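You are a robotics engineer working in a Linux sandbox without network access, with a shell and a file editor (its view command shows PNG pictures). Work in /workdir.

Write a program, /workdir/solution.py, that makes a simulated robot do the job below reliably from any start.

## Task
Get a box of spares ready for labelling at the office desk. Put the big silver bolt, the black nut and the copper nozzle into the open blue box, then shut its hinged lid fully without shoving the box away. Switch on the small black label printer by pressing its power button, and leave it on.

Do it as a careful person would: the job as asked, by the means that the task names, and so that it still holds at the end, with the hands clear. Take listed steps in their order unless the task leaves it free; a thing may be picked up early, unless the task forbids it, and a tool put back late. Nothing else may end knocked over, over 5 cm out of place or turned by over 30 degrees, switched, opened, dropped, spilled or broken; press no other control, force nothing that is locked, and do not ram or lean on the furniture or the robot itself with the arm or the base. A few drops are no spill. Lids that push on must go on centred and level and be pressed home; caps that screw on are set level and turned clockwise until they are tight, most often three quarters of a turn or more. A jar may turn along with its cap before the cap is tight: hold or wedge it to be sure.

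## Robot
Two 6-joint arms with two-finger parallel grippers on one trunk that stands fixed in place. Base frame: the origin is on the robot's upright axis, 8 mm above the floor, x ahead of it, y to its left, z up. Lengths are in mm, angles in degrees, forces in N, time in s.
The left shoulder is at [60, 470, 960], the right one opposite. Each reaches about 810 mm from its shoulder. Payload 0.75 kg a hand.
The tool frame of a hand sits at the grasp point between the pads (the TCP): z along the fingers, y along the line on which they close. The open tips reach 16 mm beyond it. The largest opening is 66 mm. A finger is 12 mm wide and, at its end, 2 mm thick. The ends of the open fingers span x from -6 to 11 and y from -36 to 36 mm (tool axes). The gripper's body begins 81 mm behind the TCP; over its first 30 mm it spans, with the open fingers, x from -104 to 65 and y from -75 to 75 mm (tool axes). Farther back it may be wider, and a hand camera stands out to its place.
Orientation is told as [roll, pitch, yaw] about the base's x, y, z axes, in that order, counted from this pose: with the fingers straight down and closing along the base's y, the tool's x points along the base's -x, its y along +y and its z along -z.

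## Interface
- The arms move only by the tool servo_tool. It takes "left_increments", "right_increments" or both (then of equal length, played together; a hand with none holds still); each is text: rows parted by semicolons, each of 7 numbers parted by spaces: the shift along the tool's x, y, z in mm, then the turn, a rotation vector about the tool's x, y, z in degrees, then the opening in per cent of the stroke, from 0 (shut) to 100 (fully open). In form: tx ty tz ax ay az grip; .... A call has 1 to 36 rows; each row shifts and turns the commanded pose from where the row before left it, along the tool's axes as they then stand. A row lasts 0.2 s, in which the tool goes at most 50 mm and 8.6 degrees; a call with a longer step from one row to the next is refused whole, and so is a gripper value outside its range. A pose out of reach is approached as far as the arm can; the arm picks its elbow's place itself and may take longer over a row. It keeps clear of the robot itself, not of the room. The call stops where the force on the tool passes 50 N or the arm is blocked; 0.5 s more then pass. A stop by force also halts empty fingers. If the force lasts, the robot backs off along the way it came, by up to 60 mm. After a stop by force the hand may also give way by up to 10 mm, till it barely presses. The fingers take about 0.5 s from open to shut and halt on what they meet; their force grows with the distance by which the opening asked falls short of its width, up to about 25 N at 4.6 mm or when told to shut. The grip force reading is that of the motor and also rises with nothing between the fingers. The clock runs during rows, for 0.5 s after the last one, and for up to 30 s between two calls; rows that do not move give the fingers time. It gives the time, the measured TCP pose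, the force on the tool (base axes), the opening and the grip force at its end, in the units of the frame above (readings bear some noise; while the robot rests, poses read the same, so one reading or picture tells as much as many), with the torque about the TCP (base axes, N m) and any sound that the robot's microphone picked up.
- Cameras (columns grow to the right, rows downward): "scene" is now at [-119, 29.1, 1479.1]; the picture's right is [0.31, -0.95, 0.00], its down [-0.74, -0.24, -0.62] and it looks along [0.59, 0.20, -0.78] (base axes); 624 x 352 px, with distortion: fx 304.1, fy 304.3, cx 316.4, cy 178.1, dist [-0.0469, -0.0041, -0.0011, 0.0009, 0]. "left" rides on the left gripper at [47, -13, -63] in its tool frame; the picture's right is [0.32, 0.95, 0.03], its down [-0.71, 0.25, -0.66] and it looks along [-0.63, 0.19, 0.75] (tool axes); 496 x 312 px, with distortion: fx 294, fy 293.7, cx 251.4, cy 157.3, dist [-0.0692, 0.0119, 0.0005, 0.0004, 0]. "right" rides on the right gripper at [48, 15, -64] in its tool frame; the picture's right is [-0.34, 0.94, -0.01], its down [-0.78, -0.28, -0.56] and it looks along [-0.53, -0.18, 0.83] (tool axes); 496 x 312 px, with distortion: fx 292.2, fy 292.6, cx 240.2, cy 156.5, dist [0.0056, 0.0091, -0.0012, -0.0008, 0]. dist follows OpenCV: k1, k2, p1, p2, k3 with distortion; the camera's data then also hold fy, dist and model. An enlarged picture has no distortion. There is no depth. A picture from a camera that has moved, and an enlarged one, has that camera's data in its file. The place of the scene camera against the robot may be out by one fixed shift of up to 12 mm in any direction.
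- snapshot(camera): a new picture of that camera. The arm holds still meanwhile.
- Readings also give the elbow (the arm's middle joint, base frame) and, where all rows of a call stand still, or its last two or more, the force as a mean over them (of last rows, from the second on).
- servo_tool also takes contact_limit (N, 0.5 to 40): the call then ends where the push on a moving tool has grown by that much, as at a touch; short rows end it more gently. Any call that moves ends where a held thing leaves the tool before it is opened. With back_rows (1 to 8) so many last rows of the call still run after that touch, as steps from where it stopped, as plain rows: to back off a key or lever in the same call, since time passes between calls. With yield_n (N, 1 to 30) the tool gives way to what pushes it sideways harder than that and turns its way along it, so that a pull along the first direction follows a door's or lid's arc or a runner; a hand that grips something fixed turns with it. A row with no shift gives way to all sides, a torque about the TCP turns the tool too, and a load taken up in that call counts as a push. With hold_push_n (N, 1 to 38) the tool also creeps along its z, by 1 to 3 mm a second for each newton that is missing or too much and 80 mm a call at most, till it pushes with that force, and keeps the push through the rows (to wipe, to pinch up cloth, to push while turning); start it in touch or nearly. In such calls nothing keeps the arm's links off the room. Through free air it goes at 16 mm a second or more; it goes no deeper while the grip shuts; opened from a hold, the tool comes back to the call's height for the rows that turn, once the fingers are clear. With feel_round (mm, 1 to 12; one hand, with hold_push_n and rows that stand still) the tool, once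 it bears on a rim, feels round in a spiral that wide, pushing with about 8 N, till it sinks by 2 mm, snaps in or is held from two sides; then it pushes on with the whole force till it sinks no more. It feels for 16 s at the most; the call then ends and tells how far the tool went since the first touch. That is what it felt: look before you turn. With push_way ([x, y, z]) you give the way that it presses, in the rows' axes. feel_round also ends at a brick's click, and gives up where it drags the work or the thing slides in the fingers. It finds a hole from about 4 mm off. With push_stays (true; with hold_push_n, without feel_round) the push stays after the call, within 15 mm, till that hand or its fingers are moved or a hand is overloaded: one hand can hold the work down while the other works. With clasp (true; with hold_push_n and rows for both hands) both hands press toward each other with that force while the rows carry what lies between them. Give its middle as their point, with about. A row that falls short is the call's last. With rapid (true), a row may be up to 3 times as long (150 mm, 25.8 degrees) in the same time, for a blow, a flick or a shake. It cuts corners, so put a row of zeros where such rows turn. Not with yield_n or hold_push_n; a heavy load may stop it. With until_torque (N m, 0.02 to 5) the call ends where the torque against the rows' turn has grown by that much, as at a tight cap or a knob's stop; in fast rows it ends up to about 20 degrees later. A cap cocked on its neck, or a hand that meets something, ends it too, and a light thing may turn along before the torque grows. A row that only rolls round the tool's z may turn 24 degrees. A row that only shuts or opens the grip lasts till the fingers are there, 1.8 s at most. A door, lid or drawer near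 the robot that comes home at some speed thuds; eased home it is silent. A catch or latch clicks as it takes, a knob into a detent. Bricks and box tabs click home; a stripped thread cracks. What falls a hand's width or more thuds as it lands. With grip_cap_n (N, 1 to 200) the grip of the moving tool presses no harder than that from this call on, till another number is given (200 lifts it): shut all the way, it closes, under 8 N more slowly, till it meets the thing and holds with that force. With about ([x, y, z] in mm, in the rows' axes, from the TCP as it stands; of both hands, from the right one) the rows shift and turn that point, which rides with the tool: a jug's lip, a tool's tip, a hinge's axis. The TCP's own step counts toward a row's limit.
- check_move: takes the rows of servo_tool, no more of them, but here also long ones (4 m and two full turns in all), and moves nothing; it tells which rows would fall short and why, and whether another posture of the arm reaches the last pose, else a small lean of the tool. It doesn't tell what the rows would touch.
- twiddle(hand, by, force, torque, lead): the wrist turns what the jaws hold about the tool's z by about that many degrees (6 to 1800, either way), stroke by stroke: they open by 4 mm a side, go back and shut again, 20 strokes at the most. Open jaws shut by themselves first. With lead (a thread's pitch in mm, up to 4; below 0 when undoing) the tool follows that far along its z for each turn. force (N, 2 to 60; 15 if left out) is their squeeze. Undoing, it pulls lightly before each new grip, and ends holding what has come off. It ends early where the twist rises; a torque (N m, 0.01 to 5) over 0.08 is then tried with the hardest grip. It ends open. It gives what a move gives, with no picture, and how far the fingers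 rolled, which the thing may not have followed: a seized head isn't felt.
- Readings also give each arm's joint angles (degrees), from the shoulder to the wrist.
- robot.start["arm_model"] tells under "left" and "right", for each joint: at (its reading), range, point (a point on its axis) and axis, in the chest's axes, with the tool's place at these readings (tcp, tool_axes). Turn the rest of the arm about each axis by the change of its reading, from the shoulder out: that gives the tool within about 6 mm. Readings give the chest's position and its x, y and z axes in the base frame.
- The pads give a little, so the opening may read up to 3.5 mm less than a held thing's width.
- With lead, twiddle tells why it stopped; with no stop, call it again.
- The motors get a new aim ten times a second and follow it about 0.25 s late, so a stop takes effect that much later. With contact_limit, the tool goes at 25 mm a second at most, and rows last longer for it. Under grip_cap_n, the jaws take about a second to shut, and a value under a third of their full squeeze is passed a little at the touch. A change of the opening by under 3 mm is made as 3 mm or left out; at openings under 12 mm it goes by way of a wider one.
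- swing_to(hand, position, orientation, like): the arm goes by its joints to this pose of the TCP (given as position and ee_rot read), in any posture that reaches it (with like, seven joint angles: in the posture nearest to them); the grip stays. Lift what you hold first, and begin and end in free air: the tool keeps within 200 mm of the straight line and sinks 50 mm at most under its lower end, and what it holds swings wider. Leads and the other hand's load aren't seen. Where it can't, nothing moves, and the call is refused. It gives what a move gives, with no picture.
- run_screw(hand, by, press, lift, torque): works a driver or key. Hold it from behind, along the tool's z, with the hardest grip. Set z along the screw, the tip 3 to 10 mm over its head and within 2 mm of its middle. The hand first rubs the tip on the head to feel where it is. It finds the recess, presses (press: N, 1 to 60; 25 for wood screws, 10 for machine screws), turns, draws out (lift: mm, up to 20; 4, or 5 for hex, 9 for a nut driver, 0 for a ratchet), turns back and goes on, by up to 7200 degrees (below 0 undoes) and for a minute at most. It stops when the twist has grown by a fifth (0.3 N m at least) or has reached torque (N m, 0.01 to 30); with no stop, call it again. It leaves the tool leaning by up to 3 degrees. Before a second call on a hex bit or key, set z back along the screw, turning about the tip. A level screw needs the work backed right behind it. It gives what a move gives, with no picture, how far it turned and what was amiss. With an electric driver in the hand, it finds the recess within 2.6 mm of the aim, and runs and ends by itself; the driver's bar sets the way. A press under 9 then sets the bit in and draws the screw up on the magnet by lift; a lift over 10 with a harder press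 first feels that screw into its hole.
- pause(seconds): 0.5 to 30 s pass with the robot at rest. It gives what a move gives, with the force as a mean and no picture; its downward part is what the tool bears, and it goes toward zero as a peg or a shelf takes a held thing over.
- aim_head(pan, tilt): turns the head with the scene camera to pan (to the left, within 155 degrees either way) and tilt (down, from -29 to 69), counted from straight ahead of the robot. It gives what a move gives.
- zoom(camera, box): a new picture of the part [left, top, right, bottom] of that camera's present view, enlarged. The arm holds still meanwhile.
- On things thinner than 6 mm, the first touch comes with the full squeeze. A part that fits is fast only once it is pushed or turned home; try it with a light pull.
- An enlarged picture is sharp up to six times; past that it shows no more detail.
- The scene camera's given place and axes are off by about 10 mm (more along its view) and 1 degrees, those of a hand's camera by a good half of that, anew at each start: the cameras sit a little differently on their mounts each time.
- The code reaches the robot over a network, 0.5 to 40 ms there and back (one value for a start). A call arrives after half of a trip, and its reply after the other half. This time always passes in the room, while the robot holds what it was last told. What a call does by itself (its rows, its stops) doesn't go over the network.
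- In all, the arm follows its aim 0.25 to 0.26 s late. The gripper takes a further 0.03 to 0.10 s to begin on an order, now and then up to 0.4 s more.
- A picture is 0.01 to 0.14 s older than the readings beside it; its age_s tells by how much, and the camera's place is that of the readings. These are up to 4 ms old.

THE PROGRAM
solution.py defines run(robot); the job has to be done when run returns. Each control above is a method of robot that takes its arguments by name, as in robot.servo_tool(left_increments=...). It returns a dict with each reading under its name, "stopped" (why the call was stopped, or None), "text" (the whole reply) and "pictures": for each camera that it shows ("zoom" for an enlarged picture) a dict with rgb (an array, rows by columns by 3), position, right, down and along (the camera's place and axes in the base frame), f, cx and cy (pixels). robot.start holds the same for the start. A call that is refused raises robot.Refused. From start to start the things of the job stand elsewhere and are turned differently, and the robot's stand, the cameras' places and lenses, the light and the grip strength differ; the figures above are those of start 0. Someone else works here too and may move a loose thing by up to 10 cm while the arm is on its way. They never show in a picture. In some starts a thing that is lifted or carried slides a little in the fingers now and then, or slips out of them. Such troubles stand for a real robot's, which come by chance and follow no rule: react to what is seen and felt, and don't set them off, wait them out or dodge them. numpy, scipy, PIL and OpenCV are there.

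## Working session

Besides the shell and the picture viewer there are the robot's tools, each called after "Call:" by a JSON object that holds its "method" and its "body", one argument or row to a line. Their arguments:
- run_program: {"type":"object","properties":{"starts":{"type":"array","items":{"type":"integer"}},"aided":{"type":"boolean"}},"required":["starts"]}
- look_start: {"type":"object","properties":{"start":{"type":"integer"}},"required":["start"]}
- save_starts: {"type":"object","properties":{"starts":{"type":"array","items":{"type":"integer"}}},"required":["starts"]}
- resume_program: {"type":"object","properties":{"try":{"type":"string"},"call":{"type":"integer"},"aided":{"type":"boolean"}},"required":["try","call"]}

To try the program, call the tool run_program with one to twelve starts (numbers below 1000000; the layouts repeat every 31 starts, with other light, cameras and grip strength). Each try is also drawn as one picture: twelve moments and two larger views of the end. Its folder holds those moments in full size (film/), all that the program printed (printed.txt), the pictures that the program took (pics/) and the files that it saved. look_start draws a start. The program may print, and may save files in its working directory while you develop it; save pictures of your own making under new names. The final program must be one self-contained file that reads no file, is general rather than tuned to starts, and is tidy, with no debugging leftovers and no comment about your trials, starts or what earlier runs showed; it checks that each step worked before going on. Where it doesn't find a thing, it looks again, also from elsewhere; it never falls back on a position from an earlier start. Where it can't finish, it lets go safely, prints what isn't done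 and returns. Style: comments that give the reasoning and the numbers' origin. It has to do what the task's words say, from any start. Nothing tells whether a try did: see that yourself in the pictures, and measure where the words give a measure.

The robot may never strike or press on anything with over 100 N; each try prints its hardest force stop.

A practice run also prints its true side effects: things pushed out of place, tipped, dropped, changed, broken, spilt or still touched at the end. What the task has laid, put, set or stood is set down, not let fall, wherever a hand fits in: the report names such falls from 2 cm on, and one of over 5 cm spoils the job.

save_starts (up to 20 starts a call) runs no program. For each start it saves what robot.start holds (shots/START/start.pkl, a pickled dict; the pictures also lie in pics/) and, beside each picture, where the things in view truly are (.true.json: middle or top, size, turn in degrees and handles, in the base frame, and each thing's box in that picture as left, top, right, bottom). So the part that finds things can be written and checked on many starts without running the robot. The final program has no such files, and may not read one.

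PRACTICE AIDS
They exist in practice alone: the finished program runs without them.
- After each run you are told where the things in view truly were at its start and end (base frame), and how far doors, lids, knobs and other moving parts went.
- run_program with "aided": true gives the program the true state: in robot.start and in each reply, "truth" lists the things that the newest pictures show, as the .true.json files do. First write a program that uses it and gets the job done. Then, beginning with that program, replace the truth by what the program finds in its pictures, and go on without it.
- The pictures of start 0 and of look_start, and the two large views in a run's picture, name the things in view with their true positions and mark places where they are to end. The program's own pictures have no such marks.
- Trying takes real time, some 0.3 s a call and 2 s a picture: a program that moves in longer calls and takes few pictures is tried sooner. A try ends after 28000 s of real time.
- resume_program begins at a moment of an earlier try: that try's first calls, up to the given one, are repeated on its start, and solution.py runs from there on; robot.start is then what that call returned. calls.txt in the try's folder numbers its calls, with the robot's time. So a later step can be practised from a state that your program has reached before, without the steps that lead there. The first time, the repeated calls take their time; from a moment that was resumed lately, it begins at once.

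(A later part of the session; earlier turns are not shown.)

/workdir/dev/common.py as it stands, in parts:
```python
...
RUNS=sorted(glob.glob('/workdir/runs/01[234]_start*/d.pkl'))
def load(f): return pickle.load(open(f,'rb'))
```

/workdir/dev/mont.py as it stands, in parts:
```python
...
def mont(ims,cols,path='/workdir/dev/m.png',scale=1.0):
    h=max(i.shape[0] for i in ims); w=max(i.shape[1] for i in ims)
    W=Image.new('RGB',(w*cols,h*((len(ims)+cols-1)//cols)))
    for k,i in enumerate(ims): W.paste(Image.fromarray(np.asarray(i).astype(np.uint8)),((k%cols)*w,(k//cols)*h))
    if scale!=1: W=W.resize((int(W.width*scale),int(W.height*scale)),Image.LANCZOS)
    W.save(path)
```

```bash
cd /workdir && ls . src dev runs && cat src/a_head.py src/b_kin.py
```

```text
.:
dev
pics
runs
shots
solution.py
src
start0

dev:
camerr.py
collect.py
colors.py
common.py
e1.py
e2.py
e3.py
e4.py
e5.py
fit.py
lag.py
lib0.py
m.png
m0.png
m1.png
m2.png
mont.py
pnp.py
summ.py
summ.txt
summ2.py

runs:
002_start1
004_start0
005_start20
006_start12
006_start20
006_start4
007_start28
008_start25
009_start25
010_start3
012_start124
012_start125
013_start126
013_start128
013_start129
013_start132
013_start133
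013_start134
013_start136
013_start139
013_start141
013_start146
013_start147
013_start148

src:
a_head.py
b_kin.py
c_shapes.py
f_arm.py
g_room.py
"""Pack bolt, nut and nozzle into the blue box, shut its lid and switch the label printer on.

The arms and cameras are some degrees off, so nothing is taken from a single picture. Each thing
has a simple 3-D shape whose outline is fitted to pictures, and all outlines together give the
things' places, the desk's height and the errors of the arms and cameras. Moves are chosen from
many candidates by reach and clearance, and each step is checked by grip, sound or picture.

Lengths are in mm, angles in degrees, forces in N.
"""
import itertools

import cv2
import numpy as np
from scipy.ndimage import map_coordinates
from scipy.sparse.csgraph import dijkstra
from scipy.spatial.transform import Rotation

UP = np.array([0.0, 0.0, 1.0])
HANDS = ("left", "right")


class Setback(Exception):
    """A step did not work. The hand is safe, and the step may be tried again."""


# ---------------------------------------------------------------------------- geometry

def turn(axis, degrees):
    """Rotation matrices about the x (0), y (1) or z (2) axis, one for each angle given."""
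    angle = np.radians(degrees)
    i, j = (axis + 1) % 3, (axis + 2) % 3
    matrix = np.zeros(np.shape(angle) + (3, 3))
    matrix[..., axis, axis] = 1
    matrix[..., i, i] = matrix[..., j, j] = np.cos(angle)
    matrix[..., j, i] = np.sin(angle)
    matrix[..., i, j] = -matrix[..., j, i]
    return matrix


def rotation(vector):
    """Rotation matrix of a rotation vector in degrees."""
    return cv2.Rodrigues(np.radians(np.asarray(vector, float)))[0]


def length(vectors):
    return np.linalg.norm(vectors, axis=-1)


def unit(vectors):
    return vectors / np.maximum(length(vectors), 1e-9)[..., None]


def wrap(degrees):
    return (degrees + 180) % 360 - 180


def bearing(vector):
    return np.degrees(np.arctan2(vector[..., 1], vector[..., 0]))


def grid(*ranges):
    """All combinations of the values, as one array for each range."""
    return [values.ravel().astype(float) for values in np.meshgrid(*ranges, indexing="ij")]


def tool_axes(yaw, pitch=0.0, lean=0.0):
    """Axes of a tool that points down, then is pitched about its closing line, leant and turned."""
    return turn(2, yaw) @ turn(0, lean) @ turn(1, pitch) @ np.diag([-1.0, 1.0, -1.0])


# ---------------------------------------------------------------------------- the arms

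# Link lengths and joint ranges as arm_model gives them, without its third joint, which is fixed.
# The left arm counts its three roll joints the other way round.
SENSE = {"left": -1.0, "right": 1.0}
SHOULDER = {"left": np.array([60.0, 470.0, 960.0]), "right": np.array([60.0, -470.0, 960.0])}
UPPER_ARM, FOREARM, WRIST_TO_TCP, UPPER_ARM_CRANK = 305.85, 300.0, 200.0, 11.23
# The ranges keep a margin for the joints' errors. The elbow stays bent by 32 degrees at least:
# on a straighter arm, friction alone reads as nearly the 50 N that stop a call.
JOINT_LOW = np.array([-170.0, -95.0, 32.0, -168.0, -98.0, -165.0])
JOINT_HIGH = np.array([170.0, 66.0, 168.0, 168.0, 120.0, 165.0])
FULL_OPENING = 66.0
TIP = np.array([2.5, 0.0, 16.0])  # middle of the fingers' ends, in tool axes
TIP_HALF_WIDTH = 6.0


def forward(hand, joints):
    """TCP, tool axes and elbow for joint angles (..., 6)."""
    q = np.moveaxis(np.asarray(joints, float), -1, 0)
    sense = SENSE[hand]
    waist = turn(2, sense * q[0])
    elbow = SHOULDER[hand] + (waist @ turn(1, q[1] + UPPER_ARM_CRANK))[..., 2] * UPPER_ARM
    forearm = waist @ turn(1, q[1] + q[2])
    axes = forearm @ turn(2, sense * q[3]) @ turn(1, q[4]) @ turn(2, sense * q[5])
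    return elbow + forearm[..., 2] * FOREARM + axes[..., 2] * WRIST_TO_TCP, axes, elbow


def inverse(hand, tcp, axes, near=None):
    """Joint angles (elbow up) for tool poses; NaN where a pose is out of reach.

    Of the wrist's two solutions it gives the one nearer to `near`, else the less rolled one.
    """
    sense = SENSE[hand]
    wrist = tcp - axes[..., 2] * WRIST_TO_TCP - SHOULDER[hand]
    span = length(wrist)

    def corner(side, opposite):
        cosine = (side ** 2 + span ** 2 - opposite ** 2) / (2 * side * span)
        return np.degrees(np.arccos(np.where(np.abs(cosine) <= 1, cosine, np.nan)))

    waist = bearing(wrist)
    slope = np.degrees(np.arctan2(length(wrist[..., :2]), wrist[..., 2]))
    shoulder = slope - corner(UPPER_ARM, FOREARM) - UPPER_ARM_CRANK
    forearm = slope + corner(FOREARM, UPPER_ARM)
    rest = np.swapaxes(turn(2, waist) @ turn(1, forearm), -1, -2) @ axes
    roll = sense * bearing(rest[..., 2])
    bend = np.degrees(np.arccos(np.clip(rest[..., 2, 2], -1, 1)))
    twist = sense * np.degrees(np.arctan2(rest[..., 2, 1], -rest[..., 2, 0]))
    flip = np.abs(wrap(roll - (0.0 if near is None else near[..., 3]))) > 90
    return np.stack([sense * waist, shoulder, forearm - shoulder, wrap(roll + 180 * flip),
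                     np.where(flip, -bend, bend), wrap(twist + 180 * flip)], axis=-1)


def strain(joints):
    """Cost of a posture: it rises near full stretch and a straight wrist, inf out of range."""
    allowed = np.all((joints >= JOINT_LOW) & (joints <= JOINT_HIGH), axis=-1)
    cost = (0.5 * np.maximum(58 - joints[..., 2], 0) + 0.5 * np.maximum(joints[..., 2] - 145, 0)
            + 0.8 * np.maximum(22 - np.abs(joints[..., 4]), 0)
            + 0.3 * np.maximum(np.abs(joints[..., 5]) - 150, 0))
    return np.where(allowed, cost, np.inf)


def weight_moments(joints):
    """Rough moments (N m) of the arm's own weight about its joints; only two of them matter."""
    upper = np.sin(np.radians(joints[..., 1] + UPPER_ARM_CRANK))
    fore = np.sin(np.radians(joints[..., 1] + joints[..., 2]))
    moments = np.zeros(np.shape(joints))
    moments[..., 2] = 5.0 * fore
    moments[..., 1] = 7.2 * upper + 5.0 * fore
    return moments


def motor_lag(joints, heading):
    """How far the command must lead joints that move in the sense `heading` (+1 or -1 each).

    The motors are springs that bear weight and friction. The figures come from comparing
    commands with readings: a lowering shoulder tracks, a rising one trails by up to 3 degrees.
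    """
    moments = weight_moments(joints)
    friction = np.array([0.15, 0.47, 0.42, 0.18, 0.25, 0.15]) + [0, 0.09, 0, 0, 0, 0] * np.abs(moments)
    droop = np.array([0, 0.1, 0, 0, 0, 0]) + [0, 0.15, 0.1, 0, 0, 0] * moments
    return heading * friction - droop
```

```bash
cd /workdir && cat src/c_shapes.py src/f_arm.py src/g_room.py
```

```text
# ---------------------------------------------------------------------------- the things' shapes
#
# A shape is a few convex solids in the thing's own axes, with the origin on the desk. The
# measures are those of enlarged pictures; `size` scales them, since the things vary by some
# percent. A solid's tint is the mix of red, green and blue that is higher inside its outline
# than outside; shiny solids have none.

DARK, LIGHT = np.full(3, -0.58), np.full(3, 0.58)
BLUE, COPPER = np.array([-0.8, -0.1, 0.9]), np.array([0.75, -1.0, -0.2])
G = dict(bw=69.0, bh=43.0, br=22.0, bt=6.0, btr=18.0, hy=71.0, hz=44.3, l0=0.0, l1=14.0, l2=22.5, li=9.0, ll=105.0, lw=69.0, lr=22.0,
         nh=15.7, ni=9.0, zr=0.68, zc=0.62, hl=12.5, hr=15.3, sr=10.2, sz=15.6,
         pw=65.0, pd=85.0, p0=6.0, p1=130.0, pr=18.0, ux=36.0, uy=89.0, uz=83.2, ur=8.5, ax=36.0, ay=110.0, az0=47.0, az1=42.0, ax0=0.0,
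         fx0=-3.0, fx1=8.0, ft=2.0, fX0=-20.0, fX1=22.0, fT=19.0, fy0=0.0, fy1=0.0)


def ring(radius, height, corners=16):
    angles = np.arange(corners) * 2 * np.pi / corners
    return np.c_[radius * np.cos(angles), radius * np.sin(angles), np.full(corners, height)]


def rounded_ring(half_length, half_width, radius, height):
    points = ring(radius, height, 20) @ turn(2, 9.0)
    points[:, :2] += np.sign(points[:, :2]) * [half_length - radius, half_width - radius]
    return points


def block(low, high):
    """An upright block between two corners, as (middle, axes, half sizes)."""
    low, high = np.array(low, float), np.array(high, float)
    return (low + high) / 2, np.eye(3), (high - low) / 2


def moved_blocks(blocks, axes, origin):
    return [(origin + axes @ middle, axes @ own, half) for middle, own, half in blocks]


def ramp(values, zero, one):
    return np.clip((values - zero) / (one - zero), 0, 1)


class Shape:
    tints = (None,)      # one for each solid
    joined = 1           # so many of the first solids share one outline; the rest lie on top
    yaws = (0,)          # turns from which a fit is tried
    size_spread = (0.06,)
    looseness = 0.5      # mm by which its outline may be misjudged as a whole

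    def shows(self, index, eye):
        """Whether a solid can be seen from the place `eye` in the thing's axes."""
        return True

    def blocks(self, size, lid):
        points = np.vstack(self.solids(size, lid))
        return [block(points.min(0), points.max(0))]


class Box(Shape):
    """The hinge runs along x on the +y side."""
    tints, joined, yaws, span, height = (BLUE, BLUE), 2, range(0, 360, 15), 230.0, 60.0
    HALF_LENGTH, HALF_WIDTH, RIM, FLOOR, LID_DEPTH = 105.0, 69.0, 43.0, 3.0, 22.5
    HINGE = np.array([0.0, 71.0, 44.3])

    def solids(self, size, lid):
        tray = np.vstack([rounded_ring(105 - G['bt'], G['bw'] - G['bt'], G['btr'], 0), rounded_ring(105, G['bw'], G['br'], G['bh'])])
        cover = np.vstack([rounded_ring(G['ll'], G['lw'], G['lr'], G['l0']), rounded_ring(G['ll'], G['lw'], G['lr'], G['l1']),
                           rounded_ring(G['ll'] - G['li'], G['lw'] - G['li'], 14, G['l2'])])
        return [tray * size[0], ((cover - [0, G['hy'], 0]) @ turn(0, lid) + [0, G['hy'], G['hz']]) * size[0]]

    def likeness(self, view):
        return view.blueness


class Printer(Shape):
    """The body, and on its front (-y) the power button and the label that sticks out."""
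    tints, yaws, span, height = (DARK, LIGHT, LIGHT), range(0, 360, 15), 190.0, 65.0
    size_spread = (0.02,)

    def solids(self, size, lid):
        r = G['pr']
        body = [rounded_ring(G['pw'] - r + r * np.cos(a), G['pd'] - r + r * np.cos(a), r * np.cos(a),
                             (G['p1'] - r if a > 0 else G['p0'] + r) + r * np.sin(a))
                for a in np.radians([-80, -45, -10, 10, 45, 80])]
        button = np.vstack([ring(G['ur'], G['pd']), ring(G['ur'], G['uy'])]) @ turn(0, -90.0) + [G['ux'], 0, G['uz']]
        label = np.array([(G['ax0'] + x * G['ax'], y, z) for x in (-1, 1) for y, z in ((-G['pd'], G['az0']), (-G['ay'], G['az1']))])
        return [np.vstack(body) * size[0], button * size[0], label * size[0]]

    def shows(self, index, eye):
        return index == 0 or eye[1] < -85 - 0.15 * length(eye)

    def likeness(self, view):
        return np.maximum(ramp(view.brightness, 0.5, 0.3),
                          np.minimum(view.greyness, ramp(view.brightness, 0.95, 0.7))) * (1 - view.blueness)


class Nut(Shape):
    tints, yaws, span, height = (None,) * 3, range(0, 60, 15), 36.0, 8.0

    def solids(self, size, lid):
        top = ring(16.5, G['nh'], 6)
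        return [np.vstack([ring(16.5, 0, 6), top]) * size[0], top * size[0], ring(G['ni'], G['nh'], 6) * size[0]]

    def likeness(self, view):
        return np.maximum(view.greyness, ramp(view.brightness, 0.55, 0.3)) * view.bare


class Bolt(Shape):
    """It lies along x."""
    tints, joined, yaws, span, height = (None, None), 2, range(0, 360, 12), 75.0, 15.0
    looseness = 2.0

    def solids(self, size, lid):
        head = np.vstack([ring(G['hr'], -46.5), ring(G['hr'], G['hl'] - 46.5)])
        shank = np.vstack([ring(G['sr'], G['hl'] - 46.5), ring(G['sr'], 46.5)])
        return [(solid @ turn(1, -90.0) + UP * G['sz']) * size[0] for solid in (head, shank)]

    def likeness(self, view):
        return np.maximum(view.greyness, 0.5 * ramp(view.brightness, 0.8, 0.5)) * view.bare


class Nozzle(Shape):
    tints, span, height = (COPPER,), 50.0, 29.0
    size_spread = (0.07, 0.06)

    def solids(self, size, lid):
        return [np.vstack([ring(11, 0), ring(11, 60 * G['zc']), ring(11 * G['zr'], 60)]) * size[[0, 0, 1]]]

    def likeness(self, view):
        return view.redness


class Fingers(Shape):
    """The last 45 mm of both fingers, in tool axes; here `lid` is the opening."""
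    tints, joined, span, looseness = (DARK, DARK), 2, 60.0, 0.2

    def solids(self, size, lid):
        finger = np.array([(x, y, 16) for x in (G['fx0'], G['fx1']) for y in (G['fy0'], G['ft'])]
                          + [(x, y, -29) for x in (G['fX0'], G['fX1']) for y in (G['fy1'], G['fT'])])
        return [(finger + [0, lid / 2, 0]) * [1, side, 1] for side in (-1, 1)]


# ---------------------------------------------------------------------------- moving an arm

class Arm:
    """Drives one arm along paths of true joint angles, allowing for its errors and its lag."""

    def __init__(self, robot, world, hand):
        self.robot, self.world, self.hand = robot, world, hand
        self.reply = robot.start
        self.heading = np.ones(6)
        self.trim = {1: np.zeros(6), -1: np.zeros(6)}  # lag beyond the model, learnt on the way
        self.opening = FULL_OPENING
        self.command = forward(hand, self.readings)[:2]
        self.command_known = False
        self.sounds = []

    @property
    def readings(self):
        return np.delete(np.array(self.reply[self.hand + "_joint angles"], float), 2)

    @property
    def joints(self):
        return self.readings + self.world.joint_errors(self.hand, self.readings)

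    @property
    def pose(self):
        return forward(self.hand, self.joints)[:2]

    @property
    def width(self):
        return self.reply[self.hand + "_grip_width"]

    @property
    def force(self):
        return np.array(self.reply[self.hand + "_contact_force"], float)

    def heard(self, word):
        return any(word in sound for sound in self.sounds)

    def _play(self, rows, **options):
        """Send rows of six numbers, 36 to a call. Tells whether all of them ran."""
        grip = 100 * min(self.opening / FULL_OPENING, 1)
        for first in range(0, len(rows), 36):
            text = ";".join(" ".join(f"{value:.3f}" for value in (*row, grip))
                            for row in rows[first:first + 36])
            self.reply = self.robot.servo_tool(**{self.hand + "_increments": text}, **options)
            if self.reply.get("heard"):
                self.sounds.append(str(self.reply["heard"]))
            if self.reply["stopped"]:
                # A stop puts the command back to about where the tool is.
                self.command = forward(self.hand, self.readings)[:2]
                self.command_known = False
                return False
        return True

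    def _lead(self, readings):
        """The command that brings the motors to these readings, with the present heading."""
        trim = np.where(self.heading > 0, self.trim[1], self.trim[-1])
        return forward(self.hand, readings + motor_lag(readings, self.heading) + trim)[:2]

    def _rows_to(self, tcp, axes):
        """Rows that take the command to a pose, within the 50 mm and 8.6 degrees of a row."""
        from_tcp, from_axes = self.command
        swing = Rotation.from_matrix(from_axes.T @ axes).as_rotvec(degrees=True)
        count = int(max(length(tcp - from_tcp) / 45, length(swing) / 8.3)) + 1
        self.command = tcp, axes
        return [np.r_[(tcp - from_tcp) @ from_axes @ rotation(swing * k / count), swing] / count
                for k in range(count)]

    def anchor(self):
        """In free air, make the command known again: swing_to sets it outright."""
        if self.command_known:
            return
        tcp, axes = self._lead(self.readings)
        angles = Rotation.from_matrix(axes @ tool_axes(0.0)).as_euler("xyz", degrees=True)
        try:
            self.reply = self.robot.swing_to(hand=self.hand, position=tcp.tolist(),
                                             orientation=angles.tolist(),
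                                             like=np.insert(self.readings, 2, 0).tolist())
        except self.robot.Refused:
            return
        if not self.reply["stopped"]:
            self.command, self.command_known = (tcp, axes), True

    def follow(self, path, **options):
        """Pass through postures, one a row. Tells whether the arm got through unstopped."""
        rows, last = [], self.readings
        for joints in path:
            readings = joints - self.world.joint_errors(self.hand, joints)
            moved = np.abs(readings - last) > 0.1  # the readings' own step
            self.heading = np.where(moved, np.sign(readings - last), self.heading)
            last = np.where(moved, readings, last)
            rows += self._rows_to(*self._lead(readings))
        return self._play(rows, **options)

    def settle(self, joints, within=1.5):
        """After a move through free air, learn what lag is left and take it out."""
        for _ in range(3):
            if length(forward(self.hand, joints)[0] - self.pose[0]) < within:
                break
            for sense, trim in self.trim.items():
                trim += np.where(self.heading == sense, 0.8 * (joints - self.joints), 0)
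                np.clip(trim, -1.2, 1.2, out=trim)
            if not self.follow([joints]):
                return False
        return True

    def line(self, tcp, axes=None, step=8.0, **options):
        """Move the TCP straight to a place, by `step` a row, turning evenly to the axes."""
        from_tcp, from_axes = self.pose
        swing = np.zeros(3) if axes is None else Rotation.from_matrix(
            from_axes.T @ axes).as_rotvec(degrees=True)
        count = int(max(length(tcp - from_tcp) / step, length(swing) / 4)) + 1
        path = [self.joints]
        for share in np.arange(1, count + 1) / count:
            joints = inverse(self.hand, from_tcp + (tcp - from_tcp) * share,
                             from_axes @ rotation(swing * share), near=path[-1])
            if np.isnan(joints).any():
                break
            path.append(joints)
        return self.follow(path[1:], **options) and len(path) > count

    def grip(self, opening):
        self.opening = opening
        self._play([np.zeros(6)] * 2)

    def rest(self):
        """Stand still for a moment, since a picture is up to 0.14 s older than its readings."""
        self._play([np.zeros(6)])


# ---------------------------------------------------------------------------- keeping clear

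# The plate that bears the arms, and their feet on it, as the head camera shows them.
ROBOT_BLOCKS = [block((-255, -620, 770), (198, 620, 836)),
                block((-140, 370, 830), (162, 570, 860)), block((-140, -570, 830), (162, -370, 860)),
                block((-10, 400, 830), (130, 540, 985)), block((-10, -540, 830), (130, -400, 985))]


def finger_balls(opening, side):
    """Balls (x, y, z, radius) that fill one finger, a wedge that widens by 1 in 3 from its end."""
    balls = []
    for back in (1, 6, 12, 19, 27, 37, 49, 63, 76):
        half_width = 5.5 + 0.33 * min(back, 63) - 0.5 * max(back - 63, 0)
        half_thick = 1.2 + 0.175 * min(back, 63)
        across = (-1, 0, 1) if back < 45 else (-1, 1)
        balls += [(TIP[0] + k * (half_width - half_thick), side * (opening / 2 + half_thick),
                   TIP[2] - back, 1.15 * half_thick) for k in across]
    return np.array(balls)


def body_balls(hand):
    """Balls that fill the rail, hand camera, motor, the bracket on the far side, and the wrist."""
    aside = 15 * SENSE[hand]
    rail = [(x, y, -83, 20) for x in (-9, 9) for y in (-60, -30, 0, 30, 60)]
    return np.array(rail + [(56, aside, -72, 18), (35, aside, -82, 11), (-6, 0, -115, 33),
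                            (-55, 0, -125, 18), (-84, -9, -114, 27), (-84, 9, -114, 27),
                            (0, 0, -160, 38), (0, 0, -200, 40)], float)


def arm_balls(hand, joints, in_tool):
    """Middles (..., n, 3) and radii of the balls `in_tool` and then of the arm's links."""
    tcp, axes, elbow = forward(hand, joints)
    wrist = tcp - axes[..., 2] * WRIST_TO_TCP
    links = [wrist + (elbow - wrist) * share for share in (0.16, 0.32, 0.5, 0.68, 0.84, 1)]
    middles = tcp[..., None, :] + in_tool[:, :3] @ np.swapaxes(axes, -1, -2)
    return (np.concatenate([middles, np.stack(links, axis=-2)], axis=-2),
            np.r_[in_tool[:, 3], np.full(len(links), 38.0)])


def distance_to(blocks, points):
    """Distance of each point to the nearest block; below zero inside one."""
    flat = points.reshape(-1, 3).astype(np.float32)
    nearest = np.full(len(flat), 1e4, np.float32)
    for middle, axes, half in blocks:
        x, y, z = np.abs(np.float32(axes.T) @ (flat - np.float32(middle)).T) - np.float32(half)[:, None]
        outside = np.sqrt(np.maximum(x, 0) ** 2 + np.maximum(y, 0) ** 2 + np.maximum(z, 0) ** 2)
        nearest = np.minimum(nearest, outside + np.minimum(np.maximum(np.maximum(x, y), z), 0))
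    return nearest.reshape(points.shape[:-1])


class Room:
    """The free space for one hand with a given opening and load."""

    def __init__(self, hand, blocks, desk, opening, load=None, fingers=(-1, 1), floor=-np.inf):
        self.hand, self.blocks = hand, blocks + ROBOT_BLOCKS
        low = [finger_balls(opening, side) for side in fingers] + ([] if load is None else [load])
        self.in_tool = np.vstack(low + [body_balls(hand)])
        self.low_count = sum(map(len, low))
        # Fingers and load may go down to `floor`; all else stays over what lies flat on the desk.
        self.floors = floor, max(floor, desk + 12)

    def clearance(self, joints):
        middles, radii = arm_balls(self.hand, joints, self.in_tool)
        floors = np.where(np.arange(len(radii)) < self.low_count, *self.floors)
        return (np.minimum(distance_to(self.blocks, middles), middles[..., 2] - floors) - radii).min(-1)

    def _marks(self, joints):
        """Three far-apart points of the hand, whose travel measures a move."""
        marks = np.array([(0, 0, 16, 0), (-90, 60, -100, 0), (-90, -60, -100, 0)], float)
        return arm_balls(self.hand, joints, marks)[0][..., :3, :]

    def stride(self, start, goal, step, max_turn=6.0):
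        """Postures from start to goal, so close that no part of the hand goes over `step` each."""
        fine = np.linspace(start, goal, 9)
        way = length(np.diff(self._marks(fine), axis=0)).max(-1).sum()
        count = int(max(way / step, np.abs(goal - start).max() / max_turn)) + 1
        return np.linspace(start, goal, count + 1)

    def route(self, start, goal, rng, climb_cost=0.0):
        """Postures between which the joints can move straight, or None. A lazy random road map."""
        ends = np.array([start, goal])
        end_marks, end_room = self._marks(ends), self.clearance(ends)

        def free(joints, margin):
            # The ends may be tighter than the margin; the need grows with the way from them.
            away = length(self._marks(joints)[:, None] - end_marks).max(-1)
            need = np.minimum(end_room - 2 + 0.1 * np.maximum(away - 30, 0), margin).min(-1)
            return self.clearance(joints) >= need

        for count, margin in ((120, 18), (300, 14), (500, 8)):
            shares = np.clip(rng.uniform(-0.5, 1.5, (count, 1)), 0, 1)
            spread = rng.normal(size=(count, 6)) * [12, 12, 16, 14, 18, 25] - [0, 8, 0, 0, -8, 0]
            nodes = start + (goal - start) * shares + spread * rng.uniform(0.2, 1.8, (count, 1))
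            nodes = nodes[np.isfinite(strain(nodes))]
            nodes = np.vstack([ends, nodes[free(nodes, margin)]])
            marks = self._marks(nodes)
            height = np.maximum(marks[:, 0, 2] - end_marks[:, 0, 2].max(), 0)
            cost = (length(marks[:, None] - marks).mean(-1) + length(nodes[:, None] - nodes) + 20
                    + climb_cost * (height[:, None] + height))
            checked = set()
            for _ in range(2 * count):
                total, before = dijkstra(cost, indices=0, return_predecessors=True)
                if not np.isfinite(total[1]):
                    break
                chain = [1]
                while chain[-1]:
                    chain.append(before[chain[-1]])
                for a, b in zip(chain, chain[1:]):
                    if (a, b) not in checked and not free(self.stride(nodes[a], nodes[b], 10), margin).all():
                        cost[a, b] = cost[b, a] = np.inf
                        break
                    checked.add((a, b))
                else:
                    return nodes[chain[::-1]]
        return None


def tightness(clearance, least=3.0, ample=16.0):
    """Cost of a clearance: none when ample, rising as it shrinks, inf under the least."""
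    return np.where(clearance >= least, 0.25 * np.maximum(ample - clearance, 0) ** 2, np.inf)


def cheapest(costs, further_costs, ceiling=np.inf):
    """Index and total of the best candidate. The dear further costs are reckoned only as needed."""
    order = np.argsort(costs)
    order = order[np.isfinite(costs[order])]
    best = None
    for first in range(0, len(order), 200):
        batch = order[first:first + 200]
        if costs[batch[0]] >= ceiling:
            break
        totals = np.nan_to_num(costs[batch] + further_costs(batch), nan=np.inf, posinf=np.inf)
        if totals.min() < ceiling:
            best, ceiling = batch[totals.argmin()], totals.min()
    return best, ceiling
```

```bash
cd /workdir && cat dev/common.py dev/mont.py dev/collect.py; cat dev/summ2.py
```

```text
import glob,pickle,sys,numpy as np
np.set_printoptions(precision=2,suppress=True,linewidth=190)
_src=''.join(open(f).read() for f in sorted(glob.glob('/workdir/src/[a-y]_*.py')))
open('/tmp/sol_cat.py','w').write(_src)
exec(compile(_src,'/tmp/sol_cat.py','exec'))
from mont import mont
RUNS=sorted(glob.glob('/workdir/runs/01[234]_start*/d.pkl'))
def load(f): return pickle.load(open(f,'rb'))
import numpy as np
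from PIL import Image
def mont(ims,cols,path='/workdir/dev/m.png',scale=1.0):
    h=max(i.shape[0] for i in ims); w=max(i.shape[1] for i in ims)
    W=Image.new('RGB',(w*cols,h*((len(ims)+cols-1)//cols)))
    for k,i in enumerate(ims): W.paste(Image.fromarray(np.asarray(i).astype(np.uint8)),((k%cols)*w,(k//cols)*h))
    if scale!=1: W=W.resize((int(W.width*scale),int(W.height*scale)),Image.LANCZOS)
    W.save(path)
import pickle, time
class W0:
    def joint_errors(self,h,q): return np.zeros(6)
def run(robot):
    rng=np.random.default_rng(int(robot.start['pictures']['left']['f']*10))
    T={}; D={'start':{k:v for k,v in robot.start.items()},'views':[]}
    def note(r):
        for t in r.get('truth',[]): T[t['name']]=t
    note(robot.start)
    arms={h:Arm(robot,W0(),h) for h in HANDS}
    def zoom(cam,box,tag):
        r=robot.zoom(camera=cam,box=[int(b) for b in box]); note(r); p=r['pictures']['zoom']
        D['views'].append(dict(cam=cam,tag=tag,pic=p,q={h:arms[h].readings for h in HANDS},w={h:arms[h].width for h in HANDS},T=dict(T))); return p
    desk=T['lunch box']['foot_top_z'][0]
    def blocks(skip=None):
        out=[]
        for n,t in T.items():
            if n==skip or n not in('hex bolt','hex nut','gas nozzle','lunch box','label printer','stack of paper'): continue
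            R=turn(2,t['yaw']); out.append((np.array(t['centre']),R,np.array(t['size'])/2))
            if n=='lunch box':
                L,W,H=t['size']; A=R@turn(0,-105); out.append((np.array(t['centre'])+R@[0,W/2+2,H/2]+A@[0,-W/2-4,10],A,np.array([L/2,W/2+5,14])))
        return out
    def travel(h,q,floor):
        a=arms[h]; a.anchor(); room=Room(h,blocks(),desk,66,floor=floor); t0=time.process_time()
        rt=room.route(a.joints,q,rng)
        if rt is None: print('no route'); return False
        path=[]
        for x,y in zip(rt,rt[1:]): path+=list(room.stride(x,y,35)[1:])+[y]
        ok=a.follow(path); e=forward(h,q)[0]-a.pose[0]; a.settle(q); 
        print(h[0],len(rt),'%.1fs'%(time.process_time()-t0),e.round(1),(forward(h,q)[0]-a.pose[0]).round(1),a.reply['stopped'],file=open('log.txt','a')); return ok
    PARK=np.array([-100,-35,105,0,100,0.])
    for h in HANDS: travel(h,PARK,desk+230)
    c=np.array(T['lunch box']['centre'])-robot.start['pictures']['scene']['position']
    robot.aim_head(pan=float(bearing(c))-6,tilt=float(np.degrees(np.arctan2(-c[2],length(c[:2]))))+2)
    p=zoom('scene',[0,0,624,352],'full')
    def zat(X,half,tag):
        d=np.array(X)-p['position']; z=d@p['along']; u=p['cx']+p['f']*d@p['right']/z; v=p['cy']+p['f']*d@p['down']/z; hh=max(30,half*p['f']/z); w=hh*624/352
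        try: zoom('scene',[max(0,u-w),max(0,v-hh),min(624,u+w),min(352,v+hh)],tag)
        except robot.Refused as e: print(e)
    zat(p['position']+p['along']*1000,300,'over')
    for n,half in(('lunch box',190),('label printer',160),('hex bolt',80),('hex nut',80),('gas nozzle',80)):
        if n in T: zat(np.array(T[n]['centre'])+UP*(50 if n=='lunch box' else 0),half,n)
    def view(h,X,dists,tag,floor,extra,skip,low=45):
        a=arms[h]; c=robot.start['pictures'][h]; tcp,ax=forward(h,np.delete(robot.start[h+'_joint angles'],2))[:2]
        cp=(c['position']-tcp)@ax; sweet=unit((c['along']-0.15*c['down'])@ax)
        yaw,pitch,lean,dist=grid(np.arange(0,360,15),np.arange(-60,61,15),(-30,-15,0,15,30),dists)
        R=tool_axes(yaw,pitch,lean); d=R@sweet; P=X-d*dist[:,None]-R@cp; q=inverse(h,P,R)
        cost=strain(q)+np.where(-d[:,2]>np.sin(np.radians(low)),0,np.inf)+np.nan_to_num(extra(q,R,d))
        room=Room(h,blocks(),desk,66,floor=floor)
        def more(i):
            pts=X-d[i,None]*dist[i,None,None]*np.linspace(.1,1,12)[:,None]
            return tightness(room.clearance(q[i]),18,25)+np.where(distance_to(blocks(skip)+ROBOT_BLOCKS,pts).min(-1)>10,0,30)
        i,_=cheapest(cost,more)
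        if i is None: print('no view',tag); return
        if travel(h,q[i],min(floor,a.pose[0][2]-20)): zoom(h,[0,0,496,312],tag)
    near=lambda X: min(HANDS,key=lambda h:length(np.array(X)-SHOULDER[h]))
    X=np.array(T['lunch box']['centre'])+UP*30; h=near(X)
    for q6,q4,ds in((-70,-25,(380,)),(0,25,(330,)),(0,-15,(450,)),(70,25,(380,))):
        view(h,X,ds,'calib',desk+150,lambda q,R,d:0.3*abs(q[:,5]-q6)+0.3*abs(q[:,3]-q4),'lunch box',35)
    for n in('hex bolt','hex nut','gas nozzle'):
        if n in T:
            view(h,np.array(T[n]['centre']),(150,170),n,desk+20,lambda q,R,d:rng.uniform(0,30,len(q))+40*(1+R[:,2,2]),n,25)
    if 'label printer' in T:
        t=T['label printer']; A=turn(2,t['yaw']); X=np.array(t['centre'])+A@[20,-86,10]
        if near(X)!=h: travel(h,PARK,desk+20); h=near(X)
        for ds in((300,),(170,)):
            view(h,X,ds,'label printer',desk+40,lambda q,R,d:rng.uniform(0,10,len(q))+100*(1-d@unit(A[:,1]-0.55*UP)),'label printer',5)
    D['T']=T
    pickle.dump(D,open('d.pkl','wb'))
import json,pickle,numpy as np
for s in range(31):
    T={}
    for c in ['scene','left','right']:
        for t in json.load(open(f'shots/{s}/pics/000_{c}.true.json'))['things']:
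            T.setdefault(t['name'],t)
    def f(n):
        t=T.get(n)
        if not t: return n[-4:]+' ?'
        if 'yaw' in t: return f"{n[-4:]} {t['centre'][0]:.0f},{t['centre'][1]:.0f} y{t['yaw']:.0f}"+(f" tilt{t['tilt']}" if t['tilt'] else '')
        return f"{n[-4:]} {t['centre'][0]:.0f},{t['centre'][1]:.0f} a{np.degrees(np.arctan2(t['axis'][1],t['axis'][0])):.0f} n{t['now']:.0f}"
    print(s,' | '.join(f(n) for n in ['hex bolt','hex nut','gas nozzle','lunch box','lunch box lid','label printer power button']), T['lunch box']['size'],T['lunch box']['foot_top_z'][0])
```

```bash
cd /workdir/dev && cat > v1.py <<'E'
from common import *
D=load(RUNS[0])
for v in D['views']: print(v['cam'],v['tag'],v['pic']['rgb'].shape,round(v['pic']['f']))
mont([v['pic']['rgb'] for v in D['views']],4,scale=0.72)
for n,t in D['T'].items(): print(t)
print(D['start']['pictures']['left'].keys())
E
python v1.py
```

```text
scene full (350, 624, 3) 258
scene over (350, 624, 3) 611
scene lunch box (350, 624, 3) 948
scene label printer (350, 624, 3) 1182
scene hex bolt (350, 624, 3) 1611
scene hex nut (350, 624, 3) 1588
scene gas nozzle (350, 624, 3) 1618
left calib (312, 496, 3) 272
left calib (312, 496, 3) 272
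left calib (312, 496, 3) 272
left calib (312, 496, 3) 272
left hex bolt (312, 496, 3) 272
left hex nut (312, 496, 3) 272
left gas nozzle (312, 496, 3) 272
right label printer (312, 496, 3) 287
right label printer (312, 496, 3) 287
{'name': 'hex bolt', 'centre': [362.0, 55.0, 757.0], 'size': [91.0, 32.0, 31.0], 'yaw': 60.0, 'tilt': 0, 'foot_top_z': [742.0, 773.0]}
{'name': 'lunch box', 'centre': [585.0, 162.0, 764.0], 'size': [219.0, 144.0, 45.0], 'yaw': -29.0, 'tilt': 0, 'foot_top_z': [742.0, 787.0]}
{'name': 'hex nut', 'centre': [322.0, 218.0, 749.0], 'size': [32.0, 28.0, 15.0], 'yaw': -108.0, 'tilt': 0, 'foot_top_z': [742.0, 757.0]}
{'name': 'gas nozzle', 'centre': [541.0, 6.0, 770.0], 'size': [22.0, 22.0, 56.0], 'yaw': -118.0, 'tilt': 0, 'foot_top_z': [742.0, 798.0]}
{'name': 'lunch box lid', 'centre': [641.0, 264.0, 856.0], 'handles': [[642.0, 266.0, 931.0]], 'moves': 'turns', 'axis': [-0.88, 0.48, 0.0], 'pivot': [620.0, 227.0, 788.0], 'now': 105.0, 'shut_open': [0.0, 105.0]}
{'name': 'label printer power button', 'centre': [584.0, -62.0, 825.0], 'handles': [[582.0, -61.0, 825.0]], 'moves': 'slides', 'axis': [0.98, -0.18, 0.0], 'now': -0.0, 'shut_open': [0.0, 2.0]}
{'name': 'delivery note', 'centre': [190.0, 395.0, 743.0], 'corners': [[148.0, 273.0, 742.0], [318.0, 396.0, 742.0], [232.0, 516.0, 742.0], [62.0, 393.0, 742.0]], 'top_z': 744.0, 'own_corners': [[62.0, 393.0, 742.0], [148.0, 273.0, 742.0], [318.0, 396.0, 742.0], [232.0, 516.0, 742.0]], 'lies_open': 1.0}
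{'name': 'label printer', 'centre': [676.0, -43.0, 807.0], 'size': [130.0, 170.0, 130.0], 'yaw': -100.0, 'tilt': 0, 'foot_top_z': [742.0, 872.0]}
{'name': 'stack of paper', 'centre': [483.0, 578.0, 754.0], 'size': [215.0, 302.0, 24.0], 'yaw': -136.0, 'tilt': 0, 'foot_top_z': [742.0, 766.0]}
{'name': 'shop drawing', 'centre': [761.0, 318.0, 742.0], 'corners': [[580.0, 337.0, 742.0], [804.0, 141.0, 742.0], [942.0, 299.0, 742.0], [719.0, 495.0, 742.0]], 'top_z': 743.0, 'own_corners': [[942.0, 299.0, 742.0], [719.0, 495.0, 742.0], [580.0, 337.0, 742.0], [804.0, 141.0, 742.0]], 'lies_open': 1.0}
dict_keys(['position', 'right', 'down', 'along', 'f', 'cx', 'cy', 'fy', 'dist', 'model', 'age_s', 'rgb'])
```

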